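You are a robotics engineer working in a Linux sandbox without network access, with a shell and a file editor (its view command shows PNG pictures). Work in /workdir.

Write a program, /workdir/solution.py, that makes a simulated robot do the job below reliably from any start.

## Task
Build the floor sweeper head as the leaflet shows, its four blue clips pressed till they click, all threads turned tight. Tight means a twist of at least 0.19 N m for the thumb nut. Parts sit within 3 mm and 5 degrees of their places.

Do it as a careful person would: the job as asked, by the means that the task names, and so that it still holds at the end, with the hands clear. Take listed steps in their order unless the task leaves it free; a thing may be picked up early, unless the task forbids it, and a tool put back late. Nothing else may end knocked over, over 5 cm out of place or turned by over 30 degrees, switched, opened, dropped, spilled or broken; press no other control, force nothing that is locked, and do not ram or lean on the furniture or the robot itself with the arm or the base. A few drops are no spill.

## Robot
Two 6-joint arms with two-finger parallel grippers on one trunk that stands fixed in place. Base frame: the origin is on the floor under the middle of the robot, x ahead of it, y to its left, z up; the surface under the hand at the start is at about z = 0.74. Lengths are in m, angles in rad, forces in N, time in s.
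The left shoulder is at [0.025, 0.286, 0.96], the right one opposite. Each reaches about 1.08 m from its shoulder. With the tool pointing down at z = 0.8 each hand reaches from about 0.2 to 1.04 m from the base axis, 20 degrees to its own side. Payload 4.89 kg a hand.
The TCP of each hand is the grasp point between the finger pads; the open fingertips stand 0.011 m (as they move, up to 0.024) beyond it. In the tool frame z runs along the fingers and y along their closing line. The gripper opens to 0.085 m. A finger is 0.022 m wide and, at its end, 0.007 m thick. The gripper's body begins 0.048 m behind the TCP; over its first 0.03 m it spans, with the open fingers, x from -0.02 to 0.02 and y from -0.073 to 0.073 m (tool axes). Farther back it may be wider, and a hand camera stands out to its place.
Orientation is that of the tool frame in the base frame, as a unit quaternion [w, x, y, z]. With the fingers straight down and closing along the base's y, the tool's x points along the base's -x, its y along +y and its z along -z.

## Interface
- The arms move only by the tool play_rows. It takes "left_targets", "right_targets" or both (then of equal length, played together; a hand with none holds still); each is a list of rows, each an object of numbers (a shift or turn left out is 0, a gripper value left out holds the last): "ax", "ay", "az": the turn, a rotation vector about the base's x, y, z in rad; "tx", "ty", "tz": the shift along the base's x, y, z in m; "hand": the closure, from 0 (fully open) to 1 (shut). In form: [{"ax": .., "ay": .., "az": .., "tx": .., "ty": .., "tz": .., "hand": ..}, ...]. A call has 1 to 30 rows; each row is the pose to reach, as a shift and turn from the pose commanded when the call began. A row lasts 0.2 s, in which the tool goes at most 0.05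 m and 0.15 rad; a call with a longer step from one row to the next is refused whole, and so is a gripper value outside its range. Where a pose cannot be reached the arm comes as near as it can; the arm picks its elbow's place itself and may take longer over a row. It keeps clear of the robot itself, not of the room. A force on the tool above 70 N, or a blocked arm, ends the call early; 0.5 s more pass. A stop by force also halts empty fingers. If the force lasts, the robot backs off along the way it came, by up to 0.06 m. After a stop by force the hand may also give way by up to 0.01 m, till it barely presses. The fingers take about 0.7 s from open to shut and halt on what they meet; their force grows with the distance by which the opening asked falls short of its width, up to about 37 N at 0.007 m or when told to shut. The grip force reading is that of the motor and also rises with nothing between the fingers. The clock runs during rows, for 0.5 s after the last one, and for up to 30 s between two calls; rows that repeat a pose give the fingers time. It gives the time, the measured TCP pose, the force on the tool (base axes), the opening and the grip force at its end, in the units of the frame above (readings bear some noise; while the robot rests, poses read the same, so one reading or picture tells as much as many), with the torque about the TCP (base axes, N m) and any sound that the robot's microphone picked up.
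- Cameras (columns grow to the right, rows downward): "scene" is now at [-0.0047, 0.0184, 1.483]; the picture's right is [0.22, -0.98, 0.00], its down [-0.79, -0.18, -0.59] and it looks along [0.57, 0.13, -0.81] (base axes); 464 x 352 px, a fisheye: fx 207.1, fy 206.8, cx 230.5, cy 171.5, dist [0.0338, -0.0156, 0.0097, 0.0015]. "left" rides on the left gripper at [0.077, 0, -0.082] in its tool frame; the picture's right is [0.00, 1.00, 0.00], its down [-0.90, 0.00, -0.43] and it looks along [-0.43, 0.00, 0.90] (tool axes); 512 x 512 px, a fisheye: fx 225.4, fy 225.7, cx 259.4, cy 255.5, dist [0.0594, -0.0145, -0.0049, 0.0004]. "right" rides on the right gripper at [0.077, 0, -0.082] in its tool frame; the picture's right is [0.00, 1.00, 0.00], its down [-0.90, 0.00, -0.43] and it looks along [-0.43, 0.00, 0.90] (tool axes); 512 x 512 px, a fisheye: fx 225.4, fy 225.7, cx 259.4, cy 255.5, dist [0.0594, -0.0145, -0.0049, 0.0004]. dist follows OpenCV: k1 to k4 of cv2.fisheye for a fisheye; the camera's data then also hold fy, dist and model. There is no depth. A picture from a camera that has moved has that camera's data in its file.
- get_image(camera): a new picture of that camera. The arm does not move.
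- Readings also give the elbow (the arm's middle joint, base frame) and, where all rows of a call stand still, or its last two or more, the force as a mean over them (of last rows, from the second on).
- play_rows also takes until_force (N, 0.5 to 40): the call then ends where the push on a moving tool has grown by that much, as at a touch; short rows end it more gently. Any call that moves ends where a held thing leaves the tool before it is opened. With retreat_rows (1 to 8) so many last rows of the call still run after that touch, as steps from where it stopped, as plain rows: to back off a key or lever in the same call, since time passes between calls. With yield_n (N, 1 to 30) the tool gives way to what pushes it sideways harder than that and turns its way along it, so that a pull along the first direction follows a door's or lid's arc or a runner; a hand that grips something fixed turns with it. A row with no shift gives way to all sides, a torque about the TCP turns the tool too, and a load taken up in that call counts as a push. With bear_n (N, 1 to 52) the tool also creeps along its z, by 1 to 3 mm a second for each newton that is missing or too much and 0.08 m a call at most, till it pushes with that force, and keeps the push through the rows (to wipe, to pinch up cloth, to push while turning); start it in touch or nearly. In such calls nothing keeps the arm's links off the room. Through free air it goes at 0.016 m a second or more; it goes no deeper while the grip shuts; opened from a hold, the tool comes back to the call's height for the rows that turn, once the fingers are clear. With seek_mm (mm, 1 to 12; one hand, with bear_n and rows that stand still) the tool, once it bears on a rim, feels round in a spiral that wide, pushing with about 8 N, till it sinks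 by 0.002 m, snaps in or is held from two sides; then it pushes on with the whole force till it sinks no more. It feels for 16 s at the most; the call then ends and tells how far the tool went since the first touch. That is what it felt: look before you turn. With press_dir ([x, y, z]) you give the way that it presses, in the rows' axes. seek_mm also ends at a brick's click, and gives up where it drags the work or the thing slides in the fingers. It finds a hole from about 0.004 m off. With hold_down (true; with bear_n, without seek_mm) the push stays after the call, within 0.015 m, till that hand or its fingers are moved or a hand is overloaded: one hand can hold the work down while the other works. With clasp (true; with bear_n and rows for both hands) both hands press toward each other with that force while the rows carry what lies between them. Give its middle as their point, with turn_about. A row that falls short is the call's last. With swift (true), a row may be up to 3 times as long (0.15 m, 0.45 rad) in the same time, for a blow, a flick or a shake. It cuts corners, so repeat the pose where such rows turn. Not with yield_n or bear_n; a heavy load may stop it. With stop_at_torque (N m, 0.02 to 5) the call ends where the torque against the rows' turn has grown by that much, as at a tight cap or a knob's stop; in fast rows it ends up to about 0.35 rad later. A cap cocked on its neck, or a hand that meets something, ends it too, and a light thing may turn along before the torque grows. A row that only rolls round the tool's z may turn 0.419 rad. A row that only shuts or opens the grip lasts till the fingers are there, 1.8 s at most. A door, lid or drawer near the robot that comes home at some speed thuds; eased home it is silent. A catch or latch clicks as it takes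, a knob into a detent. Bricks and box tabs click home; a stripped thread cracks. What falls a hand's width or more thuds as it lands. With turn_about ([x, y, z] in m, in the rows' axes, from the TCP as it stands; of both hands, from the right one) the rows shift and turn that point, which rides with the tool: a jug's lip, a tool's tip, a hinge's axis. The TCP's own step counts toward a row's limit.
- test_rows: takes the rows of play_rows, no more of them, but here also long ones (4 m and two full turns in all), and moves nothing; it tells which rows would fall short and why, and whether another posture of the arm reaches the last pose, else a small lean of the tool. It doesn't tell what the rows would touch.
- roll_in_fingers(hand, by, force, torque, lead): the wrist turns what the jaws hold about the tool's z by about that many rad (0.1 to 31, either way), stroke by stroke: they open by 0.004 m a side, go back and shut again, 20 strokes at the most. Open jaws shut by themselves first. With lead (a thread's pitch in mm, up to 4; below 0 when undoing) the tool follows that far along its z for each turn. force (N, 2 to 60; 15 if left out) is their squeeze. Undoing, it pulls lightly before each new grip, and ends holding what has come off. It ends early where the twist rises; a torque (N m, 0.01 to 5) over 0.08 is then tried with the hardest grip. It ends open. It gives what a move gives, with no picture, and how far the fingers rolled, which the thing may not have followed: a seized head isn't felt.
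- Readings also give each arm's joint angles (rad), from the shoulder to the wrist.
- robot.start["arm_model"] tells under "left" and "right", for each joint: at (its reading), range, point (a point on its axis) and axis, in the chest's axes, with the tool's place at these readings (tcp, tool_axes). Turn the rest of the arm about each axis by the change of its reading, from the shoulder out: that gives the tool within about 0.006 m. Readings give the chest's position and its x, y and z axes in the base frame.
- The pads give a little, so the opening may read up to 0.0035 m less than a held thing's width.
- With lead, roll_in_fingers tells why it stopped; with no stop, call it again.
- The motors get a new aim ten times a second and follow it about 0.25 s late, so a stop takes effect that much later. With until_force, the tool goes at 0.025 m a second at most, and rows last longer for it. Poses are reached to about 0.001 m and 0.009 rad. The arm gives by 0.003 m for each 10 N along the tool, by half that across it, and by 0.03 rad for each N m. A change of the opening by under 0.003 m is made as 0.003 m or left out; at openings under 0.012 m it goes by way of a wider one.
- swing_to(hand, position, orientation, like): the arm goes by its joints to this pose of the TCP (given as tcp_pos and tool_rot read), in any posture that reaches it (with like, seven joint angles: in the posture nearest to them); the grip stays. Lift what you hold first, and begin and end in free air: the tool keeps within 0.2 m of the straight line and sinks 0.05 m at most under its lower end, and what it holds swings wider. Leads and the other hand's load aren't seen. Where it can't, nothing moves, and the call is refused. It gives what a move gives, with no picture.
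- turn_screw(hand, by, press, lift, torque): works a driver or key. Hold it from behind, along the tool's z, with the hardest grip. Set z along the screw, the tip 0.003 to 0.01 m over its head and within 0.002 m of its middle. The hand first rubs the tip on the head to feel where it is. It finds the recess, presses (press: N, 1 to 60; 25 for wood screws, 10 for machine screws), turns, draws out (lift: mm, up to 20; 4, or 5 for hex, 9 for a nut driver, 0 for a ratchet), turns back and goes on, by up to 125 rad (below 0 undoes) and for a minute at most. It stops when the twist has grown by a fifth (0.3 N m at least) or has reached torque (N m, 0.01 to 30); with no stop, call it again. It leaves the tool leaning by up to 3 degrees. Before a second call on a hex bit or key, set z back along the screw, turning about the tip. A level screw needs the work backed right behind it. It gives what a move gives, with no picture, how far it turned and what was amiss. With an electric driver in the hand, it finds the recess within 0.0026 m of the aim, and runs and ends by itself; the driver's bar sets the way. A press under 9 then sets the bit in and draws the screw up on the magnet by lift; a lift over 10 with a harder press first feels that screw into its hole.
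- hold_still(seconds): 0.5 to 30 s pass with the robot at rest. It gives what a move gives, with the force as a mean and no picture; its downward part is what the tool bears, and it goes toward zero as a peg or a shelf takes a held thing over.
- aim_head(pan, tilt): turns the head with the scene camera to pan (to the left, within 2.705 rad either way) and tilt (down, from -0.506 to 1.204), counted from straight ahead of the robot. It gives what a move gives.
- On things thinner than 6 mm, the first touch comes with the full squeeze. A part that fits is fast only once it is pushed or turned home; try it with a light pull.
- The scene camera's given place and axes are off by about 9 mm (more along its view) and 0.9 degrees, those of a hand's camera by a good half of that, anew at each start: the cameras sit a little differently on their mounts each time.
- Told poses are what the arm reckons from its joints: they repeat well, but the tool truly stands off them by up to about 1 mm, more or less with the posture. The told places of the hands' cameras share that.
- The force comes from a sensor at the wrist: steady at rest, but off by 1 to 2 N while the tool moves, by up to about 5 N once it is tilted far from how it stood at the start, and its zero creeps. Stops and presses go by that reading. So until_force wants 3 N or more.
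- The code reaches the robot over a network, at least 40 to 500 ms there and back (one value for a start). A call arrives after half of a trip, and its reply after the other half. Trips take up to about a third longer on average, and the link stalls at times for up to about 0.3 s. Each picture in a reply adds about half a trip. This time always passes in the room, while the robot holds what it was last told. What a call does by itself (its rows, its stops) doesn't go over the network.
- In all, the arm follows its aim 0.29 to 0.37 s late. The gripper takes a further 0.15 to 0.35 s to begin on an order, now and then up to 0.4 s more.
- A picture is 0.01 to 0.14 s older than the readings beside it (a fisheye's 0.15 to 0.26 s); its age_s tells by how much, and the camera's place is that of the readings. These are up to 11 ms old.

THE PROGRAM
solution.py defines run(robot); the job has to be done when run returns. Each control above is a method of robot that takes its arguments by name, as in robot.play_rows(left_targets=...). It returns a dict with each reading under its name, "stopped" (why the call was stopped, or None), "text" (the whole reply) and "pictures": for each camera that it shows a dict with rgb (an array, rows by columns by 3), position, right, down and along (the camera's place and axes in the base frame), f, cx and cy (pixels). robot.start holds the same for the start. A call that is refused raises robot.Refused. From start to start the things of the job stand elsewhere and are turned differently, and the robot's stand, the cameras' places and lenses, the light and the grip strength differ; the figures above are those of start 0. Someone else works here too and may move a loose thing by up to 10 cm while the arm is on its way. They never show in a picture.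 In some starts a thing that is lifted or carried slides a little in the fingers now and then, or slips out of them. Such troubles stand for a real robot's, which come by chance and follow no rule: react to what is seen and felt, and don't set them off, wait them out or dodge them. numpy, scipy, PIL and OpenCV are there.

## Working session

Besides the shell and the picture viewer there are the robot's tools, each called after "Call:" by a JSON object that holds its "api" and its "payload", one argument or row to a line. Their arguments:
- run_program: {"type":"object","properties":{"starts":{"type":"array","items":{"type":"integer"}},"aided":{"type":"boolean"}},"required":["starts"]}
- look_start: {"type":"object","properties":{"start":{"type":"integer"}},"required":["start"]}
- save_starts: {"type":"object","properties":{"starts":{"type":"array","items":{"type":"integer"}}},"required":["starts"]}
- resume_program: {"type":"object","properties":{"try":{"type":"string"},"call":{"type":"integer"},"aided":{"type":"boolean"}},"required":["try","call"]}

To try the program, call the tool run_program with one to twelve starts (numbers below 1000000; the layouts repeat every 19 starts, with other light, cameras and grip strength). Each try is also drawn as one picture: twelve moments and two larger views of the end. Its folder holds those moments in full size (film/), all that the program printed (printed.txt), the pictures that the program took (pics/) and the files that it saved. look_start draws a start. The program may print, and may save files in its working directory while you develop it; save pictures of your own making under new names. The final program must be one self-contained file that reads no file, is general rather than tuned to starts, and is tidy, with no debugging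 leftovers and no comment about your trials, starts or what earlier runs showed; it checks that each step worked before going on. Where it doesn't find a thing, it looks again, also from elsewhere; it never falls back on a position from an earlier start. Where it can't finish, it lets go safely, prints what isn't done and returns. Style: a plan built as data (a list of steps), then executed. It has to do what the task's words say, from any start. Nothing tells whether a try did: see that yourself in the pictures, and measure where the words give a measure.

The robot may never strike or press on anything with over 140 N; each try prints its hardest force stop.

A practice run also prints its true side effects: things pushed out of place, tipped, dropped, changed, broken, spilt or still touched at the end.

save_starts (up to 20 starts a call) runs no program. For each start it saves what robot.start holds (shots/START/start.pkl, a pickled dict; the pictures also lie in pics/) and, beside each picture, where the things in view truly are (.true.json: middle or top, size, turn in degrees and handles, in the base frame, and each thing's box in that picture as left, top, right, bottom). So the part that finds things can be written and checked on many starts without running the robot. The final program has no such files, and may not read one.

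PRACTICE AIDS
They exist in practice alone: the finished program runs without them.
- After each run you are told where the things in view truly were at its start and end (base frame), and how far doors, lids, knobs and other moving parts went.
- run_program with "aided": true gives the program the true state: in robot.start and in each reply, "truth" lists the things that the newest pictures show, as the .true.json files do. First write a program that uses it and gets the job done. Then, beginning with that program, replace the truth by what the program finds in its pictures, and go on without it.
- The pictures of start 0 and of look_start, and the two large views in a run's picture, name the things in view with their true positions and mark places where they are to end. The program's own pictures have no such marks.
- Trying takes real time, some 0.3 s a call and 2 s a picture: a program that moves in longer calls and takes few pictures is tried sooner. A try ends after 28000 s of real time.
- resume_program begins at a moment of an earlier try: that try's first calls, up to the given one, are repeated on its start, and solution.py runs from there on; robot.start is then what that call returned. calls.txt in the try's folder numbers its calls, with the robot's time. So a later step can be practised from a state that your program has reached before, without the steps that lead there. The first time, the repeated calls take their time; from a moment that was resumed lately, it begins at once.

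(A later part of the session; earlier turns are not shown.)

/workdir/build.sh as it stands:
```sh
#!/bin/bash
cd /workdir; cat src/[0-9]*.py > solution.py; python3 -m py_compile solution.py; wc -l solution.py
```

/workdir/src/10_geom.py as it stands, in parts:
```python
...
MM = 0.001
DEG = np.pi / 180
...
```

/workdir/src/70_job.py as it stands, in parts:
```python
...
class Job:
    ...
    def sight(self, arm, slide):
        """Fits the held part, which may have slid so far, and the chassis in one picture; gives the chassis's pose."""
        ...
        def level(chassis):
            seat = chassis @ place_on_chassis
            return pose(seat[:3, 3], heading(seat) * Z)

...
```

```bash
cd /workdir && cat src/50_chassis.py src/55_find.py src/60_plan.py src/65_steps.py
```

```text
# ---------------------------------------------------------------- finding the chassis, calibrating the cameras

BENCH_Z = 0.75


def level_grid(x, y, z, cell):
    """Points of a level grid, indexed by x and then y."""
    xs, ys = np.meshgrid(np.arange(*x, cell), np.arange(*y, cell), indexing="ij")
    return np.stack([xs, ys, np.full_like(xs, z)], -1)


def chassis_guesses(view):
    """Poses at which a dark plate with two light windows shows in the view, the likeliest first."""
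    cell = 3 * MM
    grid = level_grid((0.2, 1.1), (-0.6, 0.7), BENCH_Z + 6 * MM, cell)
    pixels = view.project(grid)
    seen = view.sample(view.open_area, pixels)
    light = np.log(view.sample(view.rgb, pixels)[..., 0] + 10)
    light = np.clip(light - np.median(light[seen > 0]), -0.7, 0) + 0.3
    patch = level_grid((-0.15, 0.15 + cell / 2), (-0.15, 0.15 + cell / 2), 2 * MM, cell)
    guesses = []
    for yaw in np.arange(-88, 92, 4) * DEG:
        local = place(pose(turn=-yaw * Z), patch.reshape(-1, 3))
        inside, around = PLATE.distance(local) < 0, np.abs(local[:, :2]).max(1) < 0.115
        template = (around & ~inside) / np.sum(around & ~inside) - inside / inside.sum()
        score = cv2.filter2D(light * seen, -1, template.reshape(patch.shape[:2]), borderType=cv2.BORDER_CONSTANT)
        x, y, _ = grid[np.unravel_index(score.argmax(), score.shape)]
        guesses.append((score.max(), pose((x, y, BENCH_Z), yaw * Z)))
    return [T for _, T in sorted(guesses, key=lambda guess: -guess[0])[:3]]


def fit_chassis(view, T):
    """Fits the bare chassis in one view, from up to about a centimetre off."""
    prior = firmness(0.01, 0.015)
    rough = fit_edges([view], PLATE, T, prior, reaches=(14, 12, 9, 6, 4, 3))
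    return fit_edges([view], CHASSIS, rough.pose, prior, reaches=(3, 2, 1.5, 1.5), anchor=T)


def solve_mount(views, fits, chassis):
    """The camera's true pose on its told one, and the chassis's pose, that agree best with fits in several views."""
    seen = [inverse(view.pose) @ fit.pose for view, fit in zip(views, fits)]
    arm_error = np.linalg.inv(firmness(0.4 * MM, 0.07 * DEG))
    scales = [np.linalg.cholesky(np.linalg.inv(4 * np.linalg.inv(fit.information) + arm_error)).T for fit in fits]
    level = pose((*chassis[:2, 3], BENCH_Z), heading(chassis) * Z)

    def misfit(x):
        mount, T = pose(x[:3], x[3:6]), nudged(level, x[6:])
        each = [scale @ between(T, view.told @ mount @ S) for view, S, scale in zip(views, seen, scales)]
        return np.concatenate(each + [x[:3] / (8 * MM), x[3:6] / DEG, x[8:11] / (MM, 0.02 * DEG, 0.02 * DEG)])

    x = least_squares(misfit, np.zeros(12), loss="soft_l1", x_scale=0.001).x
    return pose(x[:3], x[3:6]), nudged(level, x[6:])


def find_chassis(view):
    return max((fit_chassis(view, T) for T in chassis_guesses(view)), key=lambda fit: fit.support)


def calibrate(views):
    """The camera's mount, the chassis's pose and the support in the median view, from several views of it."""
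    fits = [find_chassis(views[0])]
    mount, chassis = solve_mount(views[:1], fits, fits[0].pose)
    for _ in range(2):
        for view in views:
            view.pose = view.told @ mount
        fits = [fit_chassis(view, chassis) for view in views]
        bar = 0.75 * max(fit.support for fit in fits)
        good = [(view, fit) for view, fit in zip(views, fits) if fit.support >= bar]
        mount, chassis = solve_mount(*zip(*good), chassis)
    return mount, chassis, np.median([fit.support for fit in fits])


# ---------------------------------------------------------------- finding loose parts

def table_white(views, chassis):
    """The colour cast of the table in front of the board in these views."""
    points = place(chassis, level_grid((-0.2, -0.14), (-0.2, 0.2), TABLE_Z, 0.01).reshape(-1, 3))
    colours = [view.sample(view.rgb, view.project(points)[None])[0][view.clear(points)] for view in views]
    return np.median(np.vstack(colours), 0) / WHITE_LEVEL


@functools.lru_cache(maxsize=None)
def probes(kind, rest):
    """The pose that rests the kind on z = 0 with its middle on the z axis, points inside it and points beside it."""
    shape, turn = kind.shape, pose(turn=rest)
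    T = shifted(turn, -np.r_[place(turn, shape.middle)[:2], place(turn, shape.corners)[:, 2].min()])
    shell, count = max(8 * MM, 0.12 * shape.radius), int(80 + shape.radius / MM)
    cloud = np.random.default_rng(0).uniform(shape.low - shell, shape.high + shell, (20000, 3))
    distance, cloud = shape.distance(cloud), place(T, cloud)
    return T, cloud[distance < 0][:count], cloud[(distance > 3 * MM) & (distance < shell) & (cloud[:, 2] > 0)][:count]


def placements(kind, grid, filled, cell, levels):
    """(score, rest, pose) for the placements of the kind that match the filled voxels best, the best first."""
    rim = int((1.2 * kind.shape.radius + 12 * MM) / cell) + 1
    padded = np.pad(filled, ((rim, rim), (rim, rim), (0, 2 * rim)), constant_values=0.0)
    strides, values = np.array(padded.strides) // padded.itemsize, padded.ravel()
    spots = np.argwhere(ndimage.maximum_filter(filled.max(2), 3) > 0.25)
    origins = ((spots + rim) @ strides[:2])[:, None]
    found = []
    for rest, level in itertools.product(kind.rests if len(spots) else (), levels):
        T, inside, beside = probes(kind, rest)
        sweep = np.pi if rest in (UPRIGHT, ON_HEAD) else 2 * np.pi
        for yaw in np.arange(0, sweep, min(15 * DEG, 1.5 * cell / kind.shape.radius)):
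            turn = pose(Z * (level - grid[0, 0, 0, 2]), Z * yaw)
            inner, outer = (np.round(place(turn, points) / cell).astype(int) for points in (inside, beside))
            inner[:, 2], outer[:, 2] = inner[:, 2].clip(0), outer[:, 2].clip(0)
            scores = values[origins + inner @ strides].mean(1)
            good = np.flatnonzero(scores > 0.1)
            if len(good):
                scores = scores[good] - 0.6 * values[origins[good] + outer @ strides].mean(1)
                x, y, _ = grid[(*spots[good[scores.argmax()]], 0)]
                found.append((scores.max(), rest, pose((x, y, level), Z * yaw) @ T))
    return sorted(found, key=lambda item: -item[0])


def fit_part(views, kind, guesses, others):
    """The best fit of a part in the nearest views that show it: from the guesses, slid lengthwise or turned over."""
    shape = kind.shape
    middle, outline = place(guesses[0], shape.middle), place(guesses[0], shape.points[::9])
    others = [(solid, T) for solid, T in others if solid.distance(place(inverse(T), middle)[None])[0] < 0.15]
    views = sorted(views, key=lambda view: -view.clear(outline, others).mean() / norm(view.eye - middle) ** 2)[:4]
    prior = firmness((5 * MM, 5 * MM, MM), (2 * DEG, 2 * DEG, 8 * DEG))

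    def best(starts, reaches=(5, 4, 3, 2, 1.5, 1.5)):
        fits = [fit_edges(views, shape, T, prior, others, reaches) for T in starts]
        LAST.append(sorted([(round(f.evidence), round(f.support, 2), int(np.abs(f.pose[2, :3]).argmax() * np.sign(f.pose[2,2]+0.5))) for f in fits])[::-1])
        return max(fits, key=lambda fit: fit.evidence)

    fit, size = best(guesses), shape.high - shape.low
    for axis in np.eye(3)[size > 0.1]:
        slid = best([fit.pose @ pose(axis * far * MM) for far in range(-55, 56, 5)], (2.5,))
        fit = best([fit.pose, slid.pose])
    turns = [pose(shape.middle, turn * np.pi / 2) @ pose(-shape.middle) for turn in (0 * X, X, 2 * X, -X, Y, -Y)]
    twins = [fit.pose @ turn for turn in turns if np.allclose(np.abs(turn[:3, :3]) @ size, size, atol=4.5 * MM)]
    return best(twins) if len(kind.rests) > 1 else fit


class Search:
    """Finds parts in a set of views, each against what is already known to be there."""

    def __init__(self, views, chassis, known):
        self.views, self.chassis = views, chassis
        self.solids = [(LEAFLET, chassis), (HOLDERS, chassis)]
        self.depths = [view.depth(self.solids) for view in views]
        self.explained = [np.zeros(view.rgb.shape[:2], bool) for view in views]
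        self.table = [self.bare_table(view) for view in views]
        for thing in known:
            self.add(thing)

    def bare_table(self, view):
        light = view.shades[1]
        usual = cv2.medianBlur(np.clip(light * 150, 0, 255).astype(np.uint8), 61) / 150
        board = cv2.erode((view.depth([(BOARD, self.chassis)]) < 1).astype(np.uint8), np.ones((5, 5)))
        return (board == 0) & (light > 0.88 * usual)

    def add(self, thing):
        self.solids.append(thing.solid)
        for view, depth, explained in zip(self.views, self.depths, self.explained):
            own = view.depth([thing.solid], 1.5 * MM)
            explained |= (own < 1) & view.shows(thing.kind)
            np.minimum(depth, own, out=depth)

    def filled(self, kind, voxels):
        """For each voxel, how far the views that see it agree that it has the kind's colour, from -1 to 1."""
        total, weights = 0.0, 0.3
        flat = voxels.reshape(len(voxels), -1, 3)
        for view, depth, explained, table in zip(self.views, self.depths, self.explained, self.table):
            if norm(flat[::4, ::4] - view.eye).min() < 0.42:
                shows = view.shows(kind)
                votes = np.where(shows, ~explained & ~(table & (kind.colour == WHITE)), -1).astype(np.float32)
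                pixels, distance = view.project(flat), norm(flat - view.eye)
                weight = view.sample(view.open_area, pixels) * (distance < view.sample(depth, pixels))
                weight *= (0.25 / distance) ** 3
                total, weights = total + weight * view.sample(votes, pixels), weights + weight
        return np.broadcast_to(total / weights, flat.shape[:2]).reshape(voxels.shape[:-1])

    def voxels(self, x, y, z, cell):
        heights = self.chassis[2, 3] + np.arange(*z, cell)
        return np.stack([level_grid(x, y, height, cell) for height in heights], 2)

    def patches(self, kind, x, y, levels):
        """Ranges of x and y round the patches of the kind's colour."""
        cell = 5 * MM
        grid = self.voxels(x, y, (min(levels) + 7 * MM, max(levels) + 19 * MM), cell)[:, :, ::2]
        hits = self.filled(kind, grid).max(2) > 0.25
        labels, _ = ndimage.label(ndimage.binary_dilation(hits, iterations=2))
        rim = np.array([-0.3, 0.3]) * kind.shape.radius
        return [(grid[piece][[0, -1], 0, 0, 0] + rim, grid[piece][0, [0, -1], 0, 1] + rim)
                for piece in ndimage.find_objects(labels) if hits[piece].sum() * cell >= kind.shape.radius]

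    def best_in(self, kind, x, y, levels):
        """The likeliest part within the ranges, with its merit, or None."""
        cell = 6 * MM if kind is SWEEPER_HOOD else 2.5 * MM
        top = max(place(probes(kind, rest)[0], kind.shape.corners)[:, 2].max() for rest in kind.rests)
        grid = self.voxels(x, y, (min(levels) + MM, max(levels) + top + 9 * MM), cell)
        guesses = placements(kind, grid, self.filled(kind, grid), cell, self.chassis[2, 3] + np.array(levels))
        if not guesses or guesses[0][0] < 0.45:
            return None
        tried, spot = [], place(guesses[0][2], kind.shape.middle)
        for score, rest, T in guesses:
            rivals = [between(P, T) for other, P in tried if other == rest]
            fresh = all(norm(step[:3]) > 6 * MM or norm(step[3:]) > 20 * DEG for step in rivals)
            near = norm(place(T, kind.shape.middle) - spot) < 0.6 * kind.shape.radius + 5 * MM
            if fresh and near and len(rivals) < 4 and score > 0.7 * guesses[0][0]:
                tried.append((rest, T))
        LAST.clear()
        fit = fit_part(self.views, kind, [T for _, T in tried], self.solids)
        LOG.append((kind.name, round(guesses[0][0], 2), LAST[-1], fit.pose, round(fit.support,2)))
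        if fit.support < 0.28 or clearance([(kind.shape, fit.pose)], self.solids[2:]) < -2.5 * MM:
            return None
        return Thing(kind, fit.pose), guesses[0][0] * fit.support

    def find(self, kind, number, x, y, levels=(TABLE_Z, 0.0)):
        """Up to number parts of the kind within the ranges of x and y; they count as known from then on."""
        patches = self.patches(kind, x, y, levels)
        bests = [self.best_in(kind, *patch, levels) for patch in patches]
        found = []
        while len(found) < number and any(bests):
            found.append(max(filter(None, bests), key=lambda best: best[1])[0])
            self.add(found[-1])
            for i, best in enumerate(bests):
                if len(found) < number and best and norm(best[0].middle - found[-1].middle) < 2 * kind.shape.radius:
                    bests[i] = self.best_in(kind, *patches[i], levels)
        return found
LOG = []
LAST = []


# ---------------------------------------------------------------- what stands on the bench, and how to grip it

class Bench:
    """The chassis, the parts fitted to it and the loose ones, as far as they are known."""

    def __init__(self, chassis):
        self.chassis = Thing(BASE, chassis)
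        self.fitted, self.loose = [], []

    def things(self, without=None):
        return [thing for thing in [self.chassis] + self.fitted + self.loose if thing is not without]

    def solids(self, without=None):
        fixtures = [(shape, self.chassis.pose) for shape in (TABLE, BOARD, HOLDERS, LEAFLET)]
        return fixtures + [thing.solid for thing in self.things(without)]

    @property
    def free_height(self):
        """The height above which nothing stands but the leaflet."""
        return highest([thing.solid for thing in self.things()]) + 13 * MM


@dataclass(eq=False)
class Grasp:
    """The tool's pose in a part's frame, the width between the fingers, and how much worse than the best it is."""
    tool: np.ndarray
    width: float
    cost: float

    @property
    def opening(self):
        return max(self.width + 4 * MM, 12 * MM)


@functools.lru_cache(maxsize=None)
def grasps(kind):
    """Every way of gripping the kind at its sites, from all round the closing line and at a few depths."""
    found = []
    for rank, (line, point, width) in enumerate(kind.sites):
        line, point, width = np.array(line, float), np.array(point) * MM, width * MM
        first = -Z if abs(line @ Z) < 0.5 else X
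        for angle, side, back in itertools.product(np.arange(0, 360, 10) * DEG, (1, -1), (0, 2 * MM, 4 * MM)):
            along = Rotation.from_rotvec(line * angle).apply(first)
            axes = np.column_stack([np.cross(side * line, along), side * line, along])
            found.append(Grasp(pose(point - along * (tip_reach(width) + back), axes), width, 0.1 * rank + back / MM))
    return found


def slant(T):
    """The angle between the tool's fingers and straight down."""
    return np.arccos(np.clip(-T[2, 2], -1, 1))


def room(grasp, T, solids):
    """The clearance of the slightly opened gripper when it takes this grasp of a part at T."""
    return clearance([(gripper(grasp.opening), T @ grasp.tool)], solids, 5 * MM)


def crowding(gap):
    """What it costs to have so little clearance."""
    return np.interp(gap / MM, (0.0, 0.5, 1.5, 3.0, 5.0), (np.inf, 6.0, 2.0, 0.5, 0.0))


def strain(arm, *poses):
    """What it costs the arm to take these poses, and others a hand's breadth above them."""
    joints = [arm.linkage.joints(shifted(T, Z * rise)) for T in poses for rise in (0, 0.1)]
    if any(j is None for j in joints):
        return np.inf
    return max(0.3 * abs(j[5]) + 2 * max(0.0, 0.7 - j[2]) + max(0.0, abs(j[4] - np.pi / 2) - 0.6) for j in joints)


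@dataclass
class Move:
    """Which arm takes a thing by which grasp, and to where."""
    cost: float
    arm: "Arm"
    grasp: Grasp
    target: np.ndarray


def cheapest(moves):
    return min((move for move in moves if np.isfinite(move.cost)), key=lambda move: move.cost, default=None)


def takers(bench, arms, thing, choices):
    """(cost, arm, grasp) for those of the grasps by which an arm can take the thing where it lies."""
    for grasp in choices:
        T = thing.pose @ grasp.tool
        strains = [strain(arm, T) - 1.5 * arm.side * (T[1, 3] - bench.chassis.pose[1, 3]) for arm in arms]
        if slant(T) < 56 * DEG and abs(T[2, 1]) < 0.25 and np.isfinite(min(strains)):
            if room(grasp, thing.pose, [thing.solid]) < MM:
                continue
            cost = grasp.cost + crowding(room(grasp, thing.pose, bench.solids(thing)))
            yield from ((cost + extra, arm, grasp) for arm, extra in zip(arms, strains) if np.isfinite(cost + extra))


def fitting_grasps(kind, steepest=1 * DEG):
    return [grasp for grasp in grasps(kind) if slant(grasp.tool) < steepest]


def seatings(bench, arm, grasp, step, without=None):
    """(cost, target) for the ways round in which the arm can put a part that it holds by this grasp on its seat."""
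    for yaw in np.arange(step.ways) * 2 * np.pi / step.ways:
        target = bench.chassis.pose @ pose(np.array(step.seat) * MM, Z * yaw)
        cost = strain(arm, target @ grasp.tool) + 6 * slant(grasp.tool)
        if np.isfinite(cost):
            yield cost + crowding(room(grasp, shifted(target, Z * step.drop * MM), bench.solids(without))), target


def direct_move(bench, arms, thing, step):
    """The best way of taking the thing straight to its seat, if there is one."""
    for steepest in (1 * DEG, 31 * DEG):
        options = sorted(takers(bench, arms, thing, fitting_grasps(thing.kind, steepest)), key=lambda item: item[0])
        best = None
        for cost, arm, grasp in options:
            if best is None or cost < best.cost:
                moves = [Move(cost + more, arm, grasp, target) for more, target in seatings(bench, arm, grasp, step, thing)]
                best = cheapest(moves + [best] * bool(best))
        if best:
            return best
    return None


# ---------------------------------------------------------------- the plan

@dataclass
class Step:
    """One part to be fitted. All in mm: seat is its place in the chassis's frame, entry how far above the seat it
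    first meets what takes it, and drop how far above the seat it is let go. It fits in so many ways round."""
    kind: Kind
    seat: tuple
    entry: float
    drop: float = 0.0
    ways: int = 2
    finish: str = "set"


PLAN = ([Step(BEARING_BLOCK, (x, y, 4), entry=10) for y in (80, -80) for x in (27.25, -27.25)]
        + [Step(BRUSH_ROLLER, (x, 0, 0.3), entry=15) for x in (27.25, -27.25)]
        + [Step(BEARING_CLIP, (x, y, 23), entry=7, finish="click") for y in (80, -80) for x in (27.25, -27.25)]
        + [Step(ROLLER_COMB, (x, 0, 4), entry=10, drop=4) for x in (53.3, -53.3)]
        + [Step(DUST_BOX, (x, 0, 4), entry=9) for x in (78.85, -78.85)]
        + [Step(SWEEPER_HOOD, (0, 0, 4), entry=78), Step(POLE_BRACKET, (0, 0, 61), entry=21)]
        + [Step(THUMB_NUT, (0, y, 67), entry=15, ways=8, finish="screw") for y in (55, -55)])
```

```bash
cd /workdir && cat src/70_job.py src/95_dev.py; cat keep.py log.sh; ls runs
```

```text
# ---------------------------------------------------------------- doing the job

def grip_firmness(tool, T, shift, turn):
    """Information on the pose T of a held part that may have slid and turned so far about the fingertips."""
    axes, lever = tool[:3, :3], T[:3, 3] - place(tool, 20 * MM * Z)
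    spread = np.block([[axes, np.cross(axes.T, lever).T], [np.zeros((3, 3)), axes]])
    return np.linalg.inv(spread @ np.linalg.inv(firmness(shift, turn)) @ spread.T)


class Job:
    def __init__(self, robot):
        readings = dict(robot.start)
        self.robot = robot
        self.arms = [Arm(robot, readings, name) for name in ("left", "right")]
        self.bench = None

    # -------- getting about

    def other(self, arm):
        return self.arms[arm is self.arms[0]]

    def park(self, arm):
        spot = upright_tool((0.42, 0.5 * arm.side, 1.0))
        if norm(arm.aim[:3, 3] - spot[:3, 3]) > 0.02:
            self.travel(arm, spot)

    def above(self, arm, T, gap=None):
        """The tool pose T, raised till the hand and what it holds are clear of everything on the bench."""
        free = self.bench.free_height if self.bench else BENCH_Z + 0.12
        return shifted(T, Z * max(0.0, free - lowest(arm.solids(T, gap))))

    def travel(self, arm, T, gap=None):
        """Takes the hand to T over everything on the bench, and round the leaflet."""
        height = max(self.above(arm, shifted(P, -Z))[2, 3] for P in (arm.aim, T))
        leaflet = [(LEAFLET, self.bench.chassis.pose)] if self.bench else []
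        for pull in (0.0, 0.08, 0.16):
            stops = [arm.aim] + [shifted(P, (-pull, 0, max(0.0, height - P[2, 3]))) for P in (arm.aim, T) if pull] + [T]
            legs = [arm.route(A, B, height) for A, B in zip(stops, stops[1:])]
            if all(legs):
                ends = min(clearance(arm.solids(P), leaflet) for P in (arm.aim, T))
                if all(clearance(arm.solids(P), leaflet) >= 0.6 * ends - MM for leg in legs for P in leg):
                    return arm.follow(sum(legs, []), gap)
        raise Trouble(f"no free way for the {arm.name} hand")

    def go(self, arm, T, gap=None):
        self.park(self.other(arm))
        self.travel(arm, T, gap)

    def lookout(self, arm, point, yaws, rise=0.0):
        """A tool pose over the point, at the first of these yaws that the arm can take, or as near as it can get."""
        toward = unit((arm.base - point) * (1, 1, 0))
        for back, yaw in itertools.product(np.arange(0, 0.3, 0.02), yaws):
            T = shifted(self.above(arm, upright_tool(point + back * toward, yaw), FULL_GAP), Z * rise)
            if arm.reaches(T) and clearance(arm.solids(T, FULL_GAP), [(LEAFLET, self.bench.chassis.pose)]) > 10 * MM:
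                return T
        raise Trouble(f"the {arm.name} hand cannot look there")

    def view_from(self, arm, T):
        self.go(arm, T, FULL_GAP)
        return arm.look()

    # -------- finding things

    def find_base(self):
        """Finds the chassis, and with it how each hand's camera sits and tints."""
        for x, y in ((0.62, 0.1), (0.72, 0.1), (0.55, -0.1), (0.55, 0.3)):
            fit = find_chassis(self.view_from(self.arms[0], upright_tool((x, y, 1.0))))
            if fit.support > 0.3:
                break
        else:
            raise Trouble("the chassis is not to be seen")
        found = []
        for arm in self.arms:
            centre = np.r_[fit.pose[:2, 3], BENCH_Z]
            ahead = unit((centre - arm.base) * (1, 1, 0))
            poses = [upright_tool(centre - 0.03 * ahead + 0.14 * Z, np.arctan2(ahead[1], ahead[0]) + yaw * DEG, pitch * DEG)
                     for yaw, pitch in ((0, 0), (-95, 0), (-40, 30), (40, 30), (95, 0))]
            views = [self.view_from(arm, T) for T in poses if arm.reaches(T)]
            arm.mount, chassis, support = calibrate(views)
            if support < 0.3:
                raise Trouble(f"the {arm.name} camera does not make out the chassis")
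            arm.white = table_white(views, chassis)
            found.append(chassis)
            self.bench = Bench(nudged(found[0], between(found[0], chassis) / 2))
            self.views += self.sweep(arm)

    def sweep(self, arm, shift=0.0):
        """Pictures of the arm's half of the table."""
        chassis = self.bench.chassis.pose
        spots = ((0.16, 0.06), (0.16, 0.24), (0.14, 0.42), (0.02, 0.44), (0.02, 0.28), (0.02, 0.14))
        return [self.view_from(arm, self.lookout(arm, place(chassis, (x - shift, (y + shift) * arm.side, 0)), [heading(chassis)], 0.06))
                for x, y in spots]

    def survey(self, views, levels=(TABLE_Z, 0.0)):
        """Finds all loose parts anew."""
        bench = self.bench
        bench.loose = []
        search = Search(views, bench.chassis.pose, bench.things())
        x, y, _ = bench.chassis.pose[:3, 3]
        for kind in LARGEST_FIRST:
            number = kind.number - sum(thing.kind is kind for thing in bench.fitted)
            if number:
                bench.loose += search.find(kind, number, (x - 0.28, x + 0.33), (y - 0.6, y + 0.6), levels)

    def inspect(self, arm, thing, yaw):
        """Looks at a loose thing from two sides, ending over it at this yaw, and corrects its pose."""
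        bench, spot = self.bench, thing.middle
        views = [self.view_from(arm, self.lookout(arm, spot, yaws))
                 for yaws in (yaw + np.array([-80, 80]) * DEG * np.sign(np.sin(yaw) + 1e-9), [yaw, 0.0])]
        for reach in (20 * MM, 120 * MM):
            reach += thing.kind.shape.radius
            search = Search(views, bench.chassis.pose, bench.things(thing))
            found = search.find(thing.kind, 1, spot[0] + np.array([-reach, reach]), spot[1] + np.array([-reach, reach]))
            if found:
                TRACE("inspect", thing.kind.name, "moved", show(thing.middle - found[0].middle), LOG[-1][1:3], LOG[-1][4])
                thing.pose = found[0].pose
                return
        bench.loose.remove(thing)
        raise Trouble(f"a {thing.kind.name} is no longer where it was")

    # -------- taking and fitting

    def pick(self, arm, thing, grasp):
        T = thing.pose @ grasp.tool
        spare = min(room(grasp, thing.pose, self.bench.solids(thing)), room(grasp, thing.pose, [thing.solid]) + 3 * MM)
        gap = grasp.opening + np.clip(spare - 1.5 * MM, 0, 3.5 * MM) * (1 if grasp.width < 5 * MM else 2)
        near = T @ pose(-35 * MM * Z)
        self.go(arm, self.above(arm, near, gap), gap)
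        if slant(T) > 3 * DEG and arm.feel(near) or arm.feel(T) and norm(between(arm.pose, T)[:3]) > 1.5 * MM:
            raise Trouble(f"the fingers met something on the way to a {thing.kind.name}")
        arm.grip(max(0.0, grasp.width - 9 * MM))
        if not grasp.width - 4.5 * MM < arm.gap < grasp.width + 1.5 * MM:
            raise Trouble(f"the fingers did not close on a {thing.kind.name} as they should")
        held = inverse(arm.pose) @ thing.pose
        ideal = inverse(grasp.tool)
        arm.held = Thing(thing.kind, shifted(ideal, between(ideal, held)[:3] * (1, 0, 1)))
        self.bench.loose.remove(thing)

    def sight(self, arm, slide):
        """Fits the held part, which may have slid so far, and the chassis in one picture; gives the chassis's pose."""
        view, tool, held, bench = arm.look(), arm.pose, arm.held, self.bench
        view.blockers = [(gripper(arm.gap + 2 * MM, whole=False), tool)]
        T = tool @ held.pose
        prior = grip_firmness(tool, T, (slide, 0.3 * MM, slide / 3), (0.3 * DEG, slide / (40 * MM), 0.3 * DEG))
        part = fit_edges([view], held.kind.shape, T, prior, (), (8, 5, 3, 2, 1.5, 1.5))
        if part.support < 0.2:
            raise Trouble(f"the {held.kind.name} is not in the fingers as it was")
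        step = between(held.pose, inverse(tool) @ part.pose)
        held.pose = inverse(tool) @ part.pose
        others = [thing.solid for thing in bench.things(bench.chassis)] + [(held.kind.shape, part.pose)]
        base = fit_edges([view], CHASSIS, bench.chassis.pose, firmness((MM, MM, 0.5 * MM), 0.15 * DEG), others, (3, 2, 1.5, 1.5))
        TRACE("sight: part", show(step), round(part.support, 2), part.count, "chassis", show(between(bench.chassis.pose, base.pose)), round(base.support, 2), base.count)
        KEEP("sight", view, [(held.kind, part.pose), (BASE, base.pose)], tool=tool, gap=arm.gap)
        return base.pose if base.support > 0.25 else bench.chassis.pose

    def seat(self, arm, step, target):
        """Brings the held part home, and tells by how much it stands above its seat then."""
        bench, held = self.bench, arm.held
        place_on_chassis = inverse(bench.chassis.pose) @ target

        def tool_at(height, aside=(0, 0)):
            return shifted(target, (*aside, height)) @ inverse(held.pose)

        def height():
            return (arm.pose @ held.pose)[2, 3] - target[2, 3]

        def level(chassis):
            seat = chassis @ place_on_chassis
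            return pose(seat[:3, 3], heading(seat) * Z)

        hover, goal = (step.entry + 4) * MM, step.drop * MM
        self.go(arm, self.above(arm, tool_at(hover)))
        target = level(self.sight(arm, 3 * MM))
        if arm.feel(tool_at(hover)):
            raise Trouble(f"the {held.kind.name} met something above its seat")
        arm.settle()
        target = level(self.sight(arm, MM))
        arm.play([tool_at(hover - MM)])
        arm.feel(tool_at(goal if goal else -2 * MM), 5)
        TRACE("inserted: height", round(height() / MM, 2), "lateral", show(between(target, arm.pose @ held.pose)), arm.force)
        if height() > goal + 1.5 * MM and step.finish == "set":
            arm.play([arm.aim] * 2, bear_n=9, seek_mm=3)
            TRACE("sought: height", round(height() / MM, 2), "lateral", show(between(target, arm.pose @ held.pose)), arm.force)
        return target, height

    def let_go(self, arm, width):
        arm.held = None
        arm.grip(max(width + 5 * MM, 12 * MM))
        arm.move(self.above(arm, arm.aim, FULL_GAP))

    def check(self, arm, thing):
        arm.grip(FULL_GAP)
        view = arm.look()
        fit = fit_edges([view], thing.kind.shape, thing.pose, firmness(1.5 * MM, 3 * DEG), self.bench.solids()[3:], (4, 3, 2, 1.5, 1.5))
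        TRACE("check", show(between(thing.pose, fit.pose)), round(fit.support, 2), fit.count)
        KEEP("check", view, [(thing.kind, fit.pose)])

    def fit(self, step):
        bench = self.bench
        options = [(direct_move(bench, self.arms, thing, step), thing) for thing in bench.loose if thing.kind is step.kind]
        move, thing = min((option for option in options if option[0]), key=lambda option: option[0].cost)
        self.inspect(move.arm, thing, heading(thing.pose @ move.grasp.tool @ pose(turn=DOWN)))
        move = direct_move(bench, [move.arm], thing, step)
        arm = move.arm
        TRACE("move", arm.name, round(move.cost, 1), "width", move.grasp.width, "at", show(thing.pose))
        self.pick(arm, thing, move.grasp)
        target, height = self.seat(arm, step, move.target)
        if step.finish == "click":
            for force in (12, 20, 28):
                arm.play([arm.aim] * 4, bear_n=force)
                TRACE("pressed", force, round(height() / MM, 2), arm.force)
        if step.finish == "screw":
            for _ in range(4):
                reply = self.robot.roll_in_fingers(hand=arm.name, by=12.0, lead=1.0, torque=0.3)
                arm.readings.update(reply); arm.aim = arm.pose
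                TRACE("rolled", round(height() / MM, 2), reply["text"])
        self.let_go(arm, move.grasp.width)
        fitted = Thing(step.kind, target)
        self.check(arm, fitted)
        bench.fitted.append(fitted)


import pickle as _pickle, json as _json, os as _os, time as _time
np.set_printoptions(suppress=True, linewidth=200, legacy="1.25")
_KINDS = {k.name: k for k in LARGEST_FIRST + [BASE]}
_kept = []


def show(v):
    v = np.asarray(v)
    if v.shape == (4, 4):
        v = between(np.eye(4), v)
    return " ".join(f"{x:.2f}" for x in v * np.array([1000, 1000, 1000, 57.3, 57.3, 57.3])[:len(v)])


def TRACE(*a):
    print(f"[{_Counter.n}]", *a, flush=True)


def TRACE_CALL(arm, reply):
    extra = {k: v for k, v in reply.items() if k not in _Counter.usual and v and not k.endswith("mean force") and "joints allow" not in k and not k.startswith("stopped")}
    if reply["stopped"] and "as much as was asked" not in reply["stopped"] or extra:
        TRACE("   reply:", reply["stopped"], extra)


def KEEP(tag, view, items, **more):
    _kept.append(dict(tag=tag, call=_Counter.n, picture=view.picture, pose=view.pose, white=view.white, items=[(k.name, T) for k, T in items], **more))
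    _pickle.dump(_kept[-1], open(f"keep_{_Counter.n:03d}_{tag}.pkl", "wb"))


class _Counter:
    n = 0
    usual = set()

    def __init__(self, robot, start):
        self._robot, self.start, self.Refused = robot, start, robot.Refused

    def __getattr__(self, name):
        def call(**kw):
            reply = getattr(self._robot, name)(**kw)
            _Counter.n += 1
            if "pictures" in reply and name == "get_image":
                pass
            open("replies.txt", "a").write(f"--- {_Counter.n} {name} { {k: v for k, v in kw.items() if 'targets' not in k} }\n{reply['text']}\n")
            return reply
        return call


def _dump(job, index):
    things = lambda ts: [(t.kind.name, t.pose) for t in ts]
    state = dict(index=index, calls=_Counter.n, start={k: v for k, v in job.robot.start.items() if k not in ("pictures", "truth")},
                 readings={k: v for k, v in job.arms[0].readings.items() if k not in ("pictures", "truth")},
                 arms=[(a.mount, a.white, a.aim) for a in job.arms], chassis=job.bench.chassis.pose,
                 fitted=things(job.bench.fitted), loose=things(job.bench.loose))
    _pickle.dump(state, open(f"state_{index:02d}.pkl", "wb"))
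    TRACE(f"== state {index} at call {_Counter.n}, t {job.arms[0].readings['t']}, cpu {_time.process_time():.0f}")


def _begin(robot):
    config = _json.load(open("/workdir/dev.json"))
    resumed = robot.start.get("t", 1) > 0
    state = _pickle.load(open(config["state"], "rb")) if resumed else None
    proxy = _Counter(robot, state["start"] if resumed else robot.start)
    _Counter.usual = set(proxy.start) | {"truth", "pictures"}
    job = Job(proxy)
    if resumed:
        _Counter.n = state["calls"]
        job.arms[0].readings.update(state["readings"])
        for arm, (arm.mount, arm.white, arm.aim) in zip(job.arms, state["arms"]):
            pass
        job.bench = Bench(state["chassis"])
        job.bench.fitted, job.bench.loose = ([Thing(_KINDS[n], T) for n, T in state[key]] for key in ("fitted", "loose"))
    return job, state["index"] if resumed else None, config


def run(robot):
    job, index, config = _begin(robot)
    if index is None:
        job.views = []
        job.find_base()
        job.survey(job.views)
        TRACE("found", [(t.kind.name.split()[-1], show(t.middle)) for t in job.bench.loose])
        index = 0
        _dump(job, 0)
    for i in range(index, config.get("stop", len(PLAN))):
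        job.fit(PLAN[i])
        _dump(job, i + 1)
from meas import *
import sys,time,os
def TRACE(*a): pass
def TRACE_CALL(*a): pass
def KEEP(*a,**k): pass
KINDS={k.name:k for k in LARGEST_FIRST+[BASE]}
def rundir(r): return sorted(glob.glob(f'runs/{r}*'))[-1]
def kept(path):
    k=pk(path); v=View(k['picture'],white=k['white']); v.pose=k['pose']
    if 'tool' in k: v.blockers=[(gripper(k['gap']+2*MM,whole=False),k['tool'])]
    k['view']=v; k['solids']=[(KINDS[n].shape,T) for n,T in k['items']]
    return k
if __name__=='__main__':
    d=rundir(sys.argv[1]); ims=[]
    for c in sys.argv[3:]:
        k=kept(glob.glob(f'{d}/keep_{int(c):03d}_*.pkl')[0]); sh,T=k['solids'][0]
        ims.append(overlay(k['view'],k['solids'],place(T,sh.middle),float(sys.argv[2]),500 if len(sys.argv)<10 else 380))
    save('tmp/a.png',grid(ims,3 if len(sys.argv)<10 else 4))
#!/bin/bash
# log.sh RUN [from] [to]
d=$(ls -d runs/$1* | tail -1); grep -v "reply: None {\"\(left\|right\) joints allow[^}]*\]}$" $d/printed.txt | grep -v "as much as was asked; the commanded.*as far along as the tool got\"}$" | sed -n "${2:-1},${3:-400}p" | cut -c1-${W:-260}
002_start17
003_start17
004_start17
005_start0
005_start1
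006_start11
006_start13
006_start14
006_start17
006_start3
006_start4
006_start8
006_start9
007_start17
```

```bash
cd /workdir && ./log.sh 007; ls runs/007_start17; sed -n 1,40p meas.py
```

```text
[48] found [('hood', '729.06 480.73 776.66'), ('roller', '506.23 -140.35 769.07'), ('roller', '576.40 -140.82 769.20'), ('box', '745.71 133.85 764.20'), ('box', '730.98 12.92 764.35'), ('comb', '686.58 -140.67 764.13'), ('comb', '638.63 -141.34 764.40'), ('bra
[48] == state 0 at call 48, t 73.2, cpu 37
[53] inspect bearing block moved 0.03 0.00 -0.28 (1.1, [(138, 0.6, 2), (88, 0.59, -2), (67, 0.47, 0), (62, 0.43, 0)]) 0.6
[53] move left 0.3 width 0.014 at 506.05 347.86 750.27 2.19 -0.45 -169.40
[58] sight: part -0.07 0.18 0.85 -0.07 0.11 0.04 0.59 133 chassis -0.01 0.28 -0.28 -0.12 -0.07 0.03 0.61 1528
[60] sight: part 0.40 -0.17 0.08 0.01 0.30 -0.01 0.59 133 chassis 0.00 0.15 -0.01 -0.04 -0.01 -0.00 0.61 1223
[62] inserted: height 1.15 lateral -0.22 -0.07 1.15 0.06 -0.04 -0.06 [-0.3  0.2  1.3]
[66] check 0.17 -0.08 0.73 0.18 -1.31 -0.14 0.77 127
[66] == state 1 at call 66, t 136.5, cpu 40
[70] inspect bearing block moved -0.59 -0.03 -0.58 (1.04, [(133, 0.57, 2), (82, 0.53, -2), (49, 0.4, 0), (47, 0.37, 0)]) 0.57
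[70] move left 0.4 width 0.014 at 571.17 273.82 750.29 1.59 -0.29 -178.83
[75] sight: part -0.65 -0.07 0.53 0.03 1.45 0.00 0.69 122 chassis -0.01 0.04 0.09 -0.00 -0.00 -0.02 0.66 1263
[77] sight: part 0.39 0.16 -0.00 0.04 0.21 0.02 0.62 122 chassis -0.15 0.28 0.09 0.00 0.03 -0.07 0.6 1011
[79] inserted: height -0.06 lateral 0.19 0.67 -0.06 -0.07 -0.29 0.14 [1.6 0.  1.8]
[83] check -0.64 0.08 0.14 -0.36 -0.28 0.09 0.78 126
[83] == state 2 at call 83, t 166.2, cpu 42
[87] inspect bearing block moved 0.02 0.00 -0.69 (0.81, [(152, 0.62, 2), (97, 0.6, -2), (58, 0.43, 0), (54, 0.4, 0)]) 0.62
[87] move left 0.5 width 0.014 at 467.01 266.94 750.14 -1.55 -0.04 166.10
[92] sight: part 0.96 -0.38 0.77 -0.00 -0.08 -0.03 0.6 108 chassis -0.43 0.20 -0.22 0.08 -0.02 0.10 0.57 1455
[94] sight: part 0.23 0.00 0.04 -0.02 0.23 0.02 0.6 117 chassis -0.31 0.38 0.28 0.07 0.02 0.13 0.57 1146
[96] inserted: height 12.7 lateral 0.44 -0.21 12.70 -0.21 -0.19 0.20 [ 0.9 -0.8  0.8]
[97]    reply: stopped in row 2 (left hand): it sank and bears again, or is held from two sides; the commanded pose is now the measured one {"left joints allow a turn about the tool's z of": [3.491, -2.618], 'the left tool went since the first touch': [-0.0031
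[97] sought: height 2.5 lateral -2.26 -0.18 2.50 -0.32 -0.65 0.20 [-0.1  0.   1.5]
[101] check -0.81 -0.11 -0.45 -0.41 -0.43 -0.05 0.77 124
[101] == state 3 at call 101, t 200.7, cpu 44
[105] inspect bearing block moved 0.14 -0.26 0.04 (1.0, [(168, 0.68, 2), (112, 0.66, -2), (71, 0.49, 0), (57, 0.41, 0)]) 0.68
[105] move left 0.6 width 0.014 at 472.76 400.19 750.06 -0.23 -0.71 71.88
[110] sight: part -0.24 -0.32 0.90 -0.03 -0.20 -0.02 0.74 108 chassis -1.02 0.32 0.10 0.02 0.03 -0.02 0.62 1192
[112] sight: part 0.44 -0.03 0.05 -0.06 0.31 0.01 0.67 108 chassis -1.01 0.22 0.13 0.01 0.08 -0.03 0.59 934
[114] inserted: height 0.52 lateral 0.09 -0.11 0.52 0.21 -0.12 0.13 [ 0.4 -0.3  1.1]
[118] check 0.17 0.16 0.63 -0.32 -1.09 -0.26 0.74 126
[118] == state 4 at call 118, t 232.6, cpu 46
[123] inspect brush roller moved -0.65 0.03 -0.36 (1.18, [(150, 0.68, 2), (145, 0.67, 2)]) 0.68
[123] move right 0.6 width 0.035 at 505.75 -140.64 751.97 5.83 1.32 179.83
[129] sight: part 0.76 -0.17 -0.35 -0.01 -0.27 -0.41 0.61 142 chassis -0.81 -0.09 0.03 -0.03 0.06 0.03 0.52 718
[131] sight: part -0.32 -0.28 -0.13 -0.03 0.13 -0.01 0.41 142 chassis -0.65 0.35 0.21 -0.05 0.10 0.04 0.53 749
[133] inserted: height 0.82 lateral 0.52 -0.59 0.82 -0.51 -0.45 -0.29 [-0.6 -0.1  0.5]
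[137] check 0.12 -0.96 0.85 0.08 0.18 -0.23 0.46 166
[137] == state 5 at call 137, t 269.0, cpu 49
[141] inspect brush roller moved -0.38 -0.28 -0.01 (1.17, [(164, 0.73, 2), (161, 0.72, 2)]) 0.73
[141] move right 1.0 width 0.035 at 576.06 -140.80 751.72 3.72 1.31 179.92
[146] sight: part -0.22 -0.14 -0.69 -0.02 0.07 -0.16 0.57 140 chassis -0.77 0.09 -0.18 0.01 0.08 0.00 0.59 605
[148] sight: part 0.21 -0.15 -0.04 -0.02 -0.22 0.07 0.37 141 chassis -0.55 0.61 -0.19 -0.02 0.07 -0.02 0.51 645
[150] inserted: height 1.46 lateral 0.43 -0.76 1.46 -0.42 0.11 -0.07 [-0.9  0.2  1.1]
[154] check 0.24 -1.11 1.54 -0.57 0.51 -0.03 0.52 165
[154] == state 6 at call 154, t 300.3, cpu 51
calls.txt
film
film.png
keep_058_sight.pkl
keep_060_sight.pkl
keep_066_check.pkl
keep_075_sight.pkl
keep_077_sight.pkl
keep_083_check.pkl
keep_092_sight.pkl
keep_094_sight.pkl
keep_101_check.pkl
keep_110_sight.pkl
keep_112_sight.pkl
keep_118_check.pkl
keep_129_sight.pkl
keep_131_sight.pkl
keep_137_check.pkl
keep_146_sight.pkl
keep_148_sight.pkl
keep_154_check.pkl
pics
printed.txt
replies.txt
solution.py
state_00.pkl
state_01.pkl
state_02.pkl
state_03.pkl
state_04.pkl
state_05.pkl
state_06.pkl
import glob
for _f in sorted(glob.glob('/workdir/src/[1-8]*.py')): exec(compile(open(_f).read(),_f,'exec'))
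from tools import pk, save, grid
np.set_printoptions(suppress=True,linewidth=200,legacy="1.25")
import pickle
def overlay(view,items,target,w,n=500,gamma=0.7,others=()):
    d=unit(np.asarray(target)-view.eye)
    u=np.cross(d,Z)
    if norm(u)<0.25: u=-view.pose[:3,0]+d*(view.pose[:3,0]@d)
    u=unit(u);v=np.cross(d,u);D=norm(np.asarray(target)-view.eye)
    a=(np.arange(n)-n/2)*w/n;A,B=np.meshgrid(a,a)
    uv=view.project(np.asarray(target)+A[...,None]*u+B[...,None]*v).astype(np.float32)
    im=cv2.remap(view.rgb,uv[...,0],uv[...,1],cv2.INTER_CUBIC)
    im=(255*(np.clip(im,0,255)/255)**gamma).astype(np.uint8)
    for k,(sh,T) in enumerate(items):
        P=place(T,sh.points[visible_edges(view,sh,T,list(others)+[it for j,it in enumerate(items) if j!=k])])-view.eye
        q=np.stack([P@u,P@v],1)/(P@d)[:,None]*D*n/w+n/2
        for x,y in q[(P@d)>0]:
            if 0<=x<n and 0<=y<n: cv2.circle(im,(int(x*16),int(y*16)),14,[(255,0,255),(255,255,0),(0,255,255)][k%3],-1,cv2.LINE_AA,4)
    return im
def edge_report(views,Ts,shape,reach=1.5,sym=(1,1,0),minn=10):
    """per symmetric straight edge: triangulated offsets"""
    G={}
    for view,T in zip(views,Ts):
        idx=visible_edges(view,shape,T)
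        px,nr,sl=edge_normals(view,place(T,shape.points[idx]),shape.along[idx]@T[:3,:3].T)
        off,st=nearest_edges(view,px,nr,reach); sl=sl@T[:3,:3]
        for i,o,s,g in zip(idx,off,st,sl):
            ax=np.abs(shape.along[i]).argmax()
            if abs(shape.along[i][ax])<0.999 or shape.smooth[i]: continue
            p=shape.points[i]; sg=np.where(np.array(sym)&(p<0),-1,1); k=[j for j in range(3) if j!=ax]
            G.setdefault(('xyz'[ax],)+tuple(np.round((p*sg)[k]*1000,2)),[]).append([*(g*sg)[k]/1000,o,s])
    for key in sorted(G):
        a=np.array(G[key]); w0=a[:,3]**2/(a[:,3]**2+100); w=w0
        if w0.sum()<minn: continue
        for _ in range(6):
            H=(a[:,:2].T*w)@a[:,:2]+np.eye(2)*0.5; s=np.linalg.solve(H,(a[:,:2].T*w)@a[:,2]); r=a[:,2]-a[:,:2]@s; w=w0/(1+(r/0.4)**2)**2
        sd=np.sqrt(np.diag(np.linalg.inv(H)))
        print('%s (%6.2f,%6.2f) -> (%6.2f,%6.2f) sd %.2f %.2f n %4d in %.2f'%(*key,key[1]+s[0],key[2]+s[1],*sd,w0.sum(),w.sum()/w0.sum()))
def handeye(V,fits,T0,M0=np.eye(4),scale=False):
```

View /workdir/runs/007_start17/film.png

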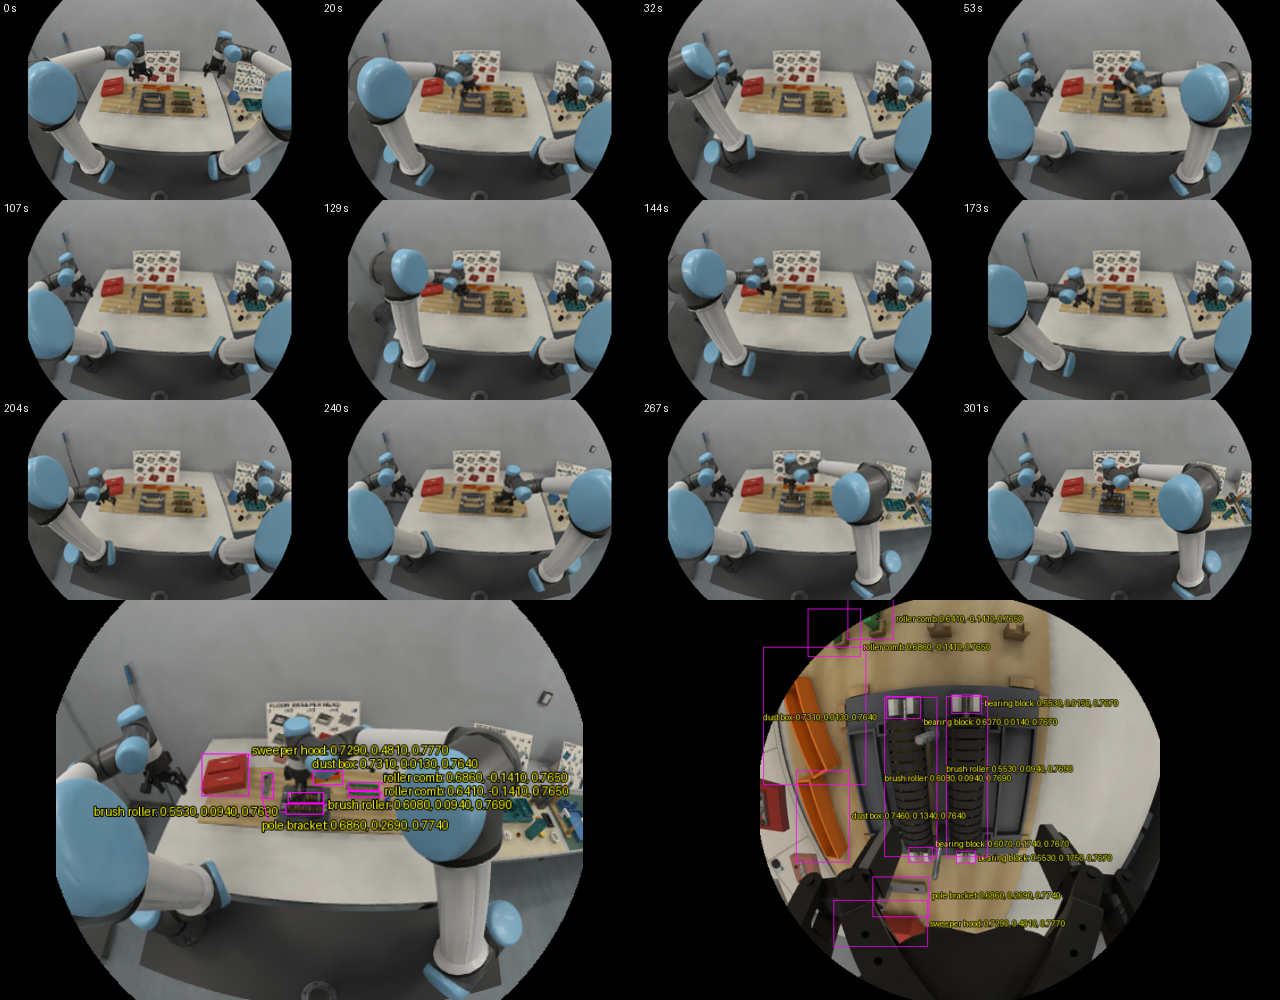

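```bash
cd /workdir && python - <<'E'
import re
p='src/65_steps.py'; s=open(p).read()
s=s.replace("(x, 0, 0.3), entry=15","(x, 0, 1.4), entry=14"); open(p,'w').write(s)
p='src/70_job.py'; s=open(p).read()
s=s.replace("(slide, 0.3 * MM, slide / 3), (0.3 * DEG, slide / (40 * MM), 0.3 * DEG))","(slide, 0.3 * MM, slide), (0.3 * DEG, slide / (50 * MM), 0.3 * DEG))")
s=s.replace("target = level(self.sight(arm, 3 * MM))","target = level(self.sight(arm, 4 * MM))").replace("target = level(self.sight(arm, MM))","target = level(self.sight(arm, 1.5 * MM))")
open(p,'w').write(s)
E
echo '{"stop": 10, "state": "/workdir/runs/007_start17/state_06.pkl"}' > dev.json; ./build.sh; tail -5 runs/007_start17/calls.txt
```

```text
1315 solution.py
150 295.8 s play_rows
151 297.2 s play_rows
152 298.6 s play_rows
153 300.3 s play_rows
154 300.5 s get_image
```

Call:
{"api": "resume_program", "payload": {
  "try": "007_start17",
  "call": 154
}}

```text
start 17: the program crashed; ended at 338 s after 19 calls; force stops 0; side effects: none; picture: runs/008_start17/film.png
truly, at the start (base frame, m): bearing block middle [0.571, 0.274, 0.763], turned -89.0 degrees; bearing block middle [0.467, 0.267, 0.763], turned -104.0 degrees; bearing block middle [0.506, 0.348, 0.763], turned -80.0 degrees; bearing block middle [0.473, 0.4, 0.763], turned -19.0 degrees; brush roller middle [0.506, -0.141, 0.77], turned -90.0 degrees; roller comb middle [0.641, -0.141, 0.765], turned -90.0 degrees; dust box middle [0.746, 0.134, 0.764], turned -90.0 degrees; brush roller middle [0.576, -0.141, 0.77], turned -90.0 degrees; roller comb middle [0.686, -0.141, 0.765], turned -90.0 degrees; dust box middle [0.731, 0.013, 0.764], turned 109.0 degrees; sweeper hood middle [0.729, 0.481, 0.777],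 turned 103.0 degrees; pole bracket middle [0.686, 0.269, 0.774], turned 0.0 degrees; bearing clip middle [0.471, -0.303, 0.758], turned 52.0 degrees; bearing clip middle [0.674, -0.331, 0.758], turned 132.0 degrees; bearing clip middle [0.626, -0.244, 0.758], turned 46.0 degrees; bearing clip middle [0.769, -0.259, 0.758], turned 139.0 degrees
truly, at the end (base frame, m): bearing block middle [0.553, 0.175, 0.767], turned -90.0 degrees; bearing block middle [0.607, 0.014, 0.767], turned -90.0 degrees; bearing block middle [0.608, 0.174, 0.767], turned -90.0 degrees; bearing block middle [0.553, 0.015, 0.767], turned -90.0 degrees; brush roller middle [0.608, 0.094, 0.769], turned -90.0 degrees; roller comb middle [0.641, -0.141, 0.765], turned -90.0 degrees; dust box middle [0.746, 0.134, 0.764], turned -90.0 degrees; brush roller middle [0.553, 0.094, 0.769], turned -90.0 degrees; roller comb middle [0.686, -0.141, 0.765], turned -90.0 degrees; dust box middle [0.731, 0.013, 0.764], turned 108.0 degrees; sweeper hood middle [0.729, 0.481, 0.777], turned 103.0 degrees; pole bracket middle [0.686, 0.269, 0.774], turned 0.0 degrees; bearing clip middle [0.471, -0.303, 0.758], turned 52.0 degrees; bearing clip middle [0.608, 0.174, 0.782], turned -90.0 degrees; bearing clip middle [0.626, -0.244, 0.758], turned 46.0 degrees; bearing clip middle [0.769, -0.259, 0.758], turned 139.0 degrees
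[158] inspect bearing clip moved -0.07 -0.04 -0.89 (1.21, [(106, 0.71, 2), (67, 0.35, 1), (60, 0.37, 1), (15, 0.23, -2)]) 0.71
[158] move right 0.7 width 0.029 at 674.61 -331.54 749.68 -1.40 -0.55 42.66
[164] sight: part -1.16 -0.24 1.18 0.00 0.30 0.00 0.57 125 chassis -0.48 0.26 -0.11 -0.07 0.02 -0.03 0.48 1031
[166] sight: part 0.20 -0.12 0.16 -0.02 0.18 0.03 0.49 107 chassis -0.61 0.36 -0.04 -0.05 0.04 -0.07 0.49 752
[168] inserted: height -0.07 lateral -0.22 -0.25 -0.07 -0.24 -0.06 0.01 [-0.2 -0.4  1. ]
[169] pressed 12 -0.26 [-1.7  0.1 12.4]
[170] pressed 20 -0.37 [-2.1 -1.4 18.6]
[171]    reply: None {'heard': 'snap'}
[171] pressed 28 -1.66 [-3.4 -0.6 27.8]
Traceback (most recent call last):
  File "solution.py", line 1314, in run
    job.fit(PLAN[i])
    ~~~~~~~^^^^^^^^^
  File "solution.py", line 1225, in fit
    self.let_go(arm, move.grasp.width)
    ~~~~~~~~~~~^^^^^^^^^^^^^^^^^^^^^^^
  File "solution.py", line 1197, in let_go
    arm.move(self.above(arm, arm.aim, FULL_GAP))
    ~~~~~~~~^^^^^^^^^^^^^^^^^^^^^^^^^^^^^^^^^^^^
  File "solution.py", line 591, in move
    self.follow(self.line(T, stride), gap)
    ~~~~~~~~~~~^^^^^^^^^^^^^^^^^^^^^^^^^^^
  File "solution.py", line 588, in follow
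    raise Trouble(f"the {self.name} hand fell short of its aim ({stopped})")
<run_path>.Trouble: the right hand fell short of its aim (None)
```

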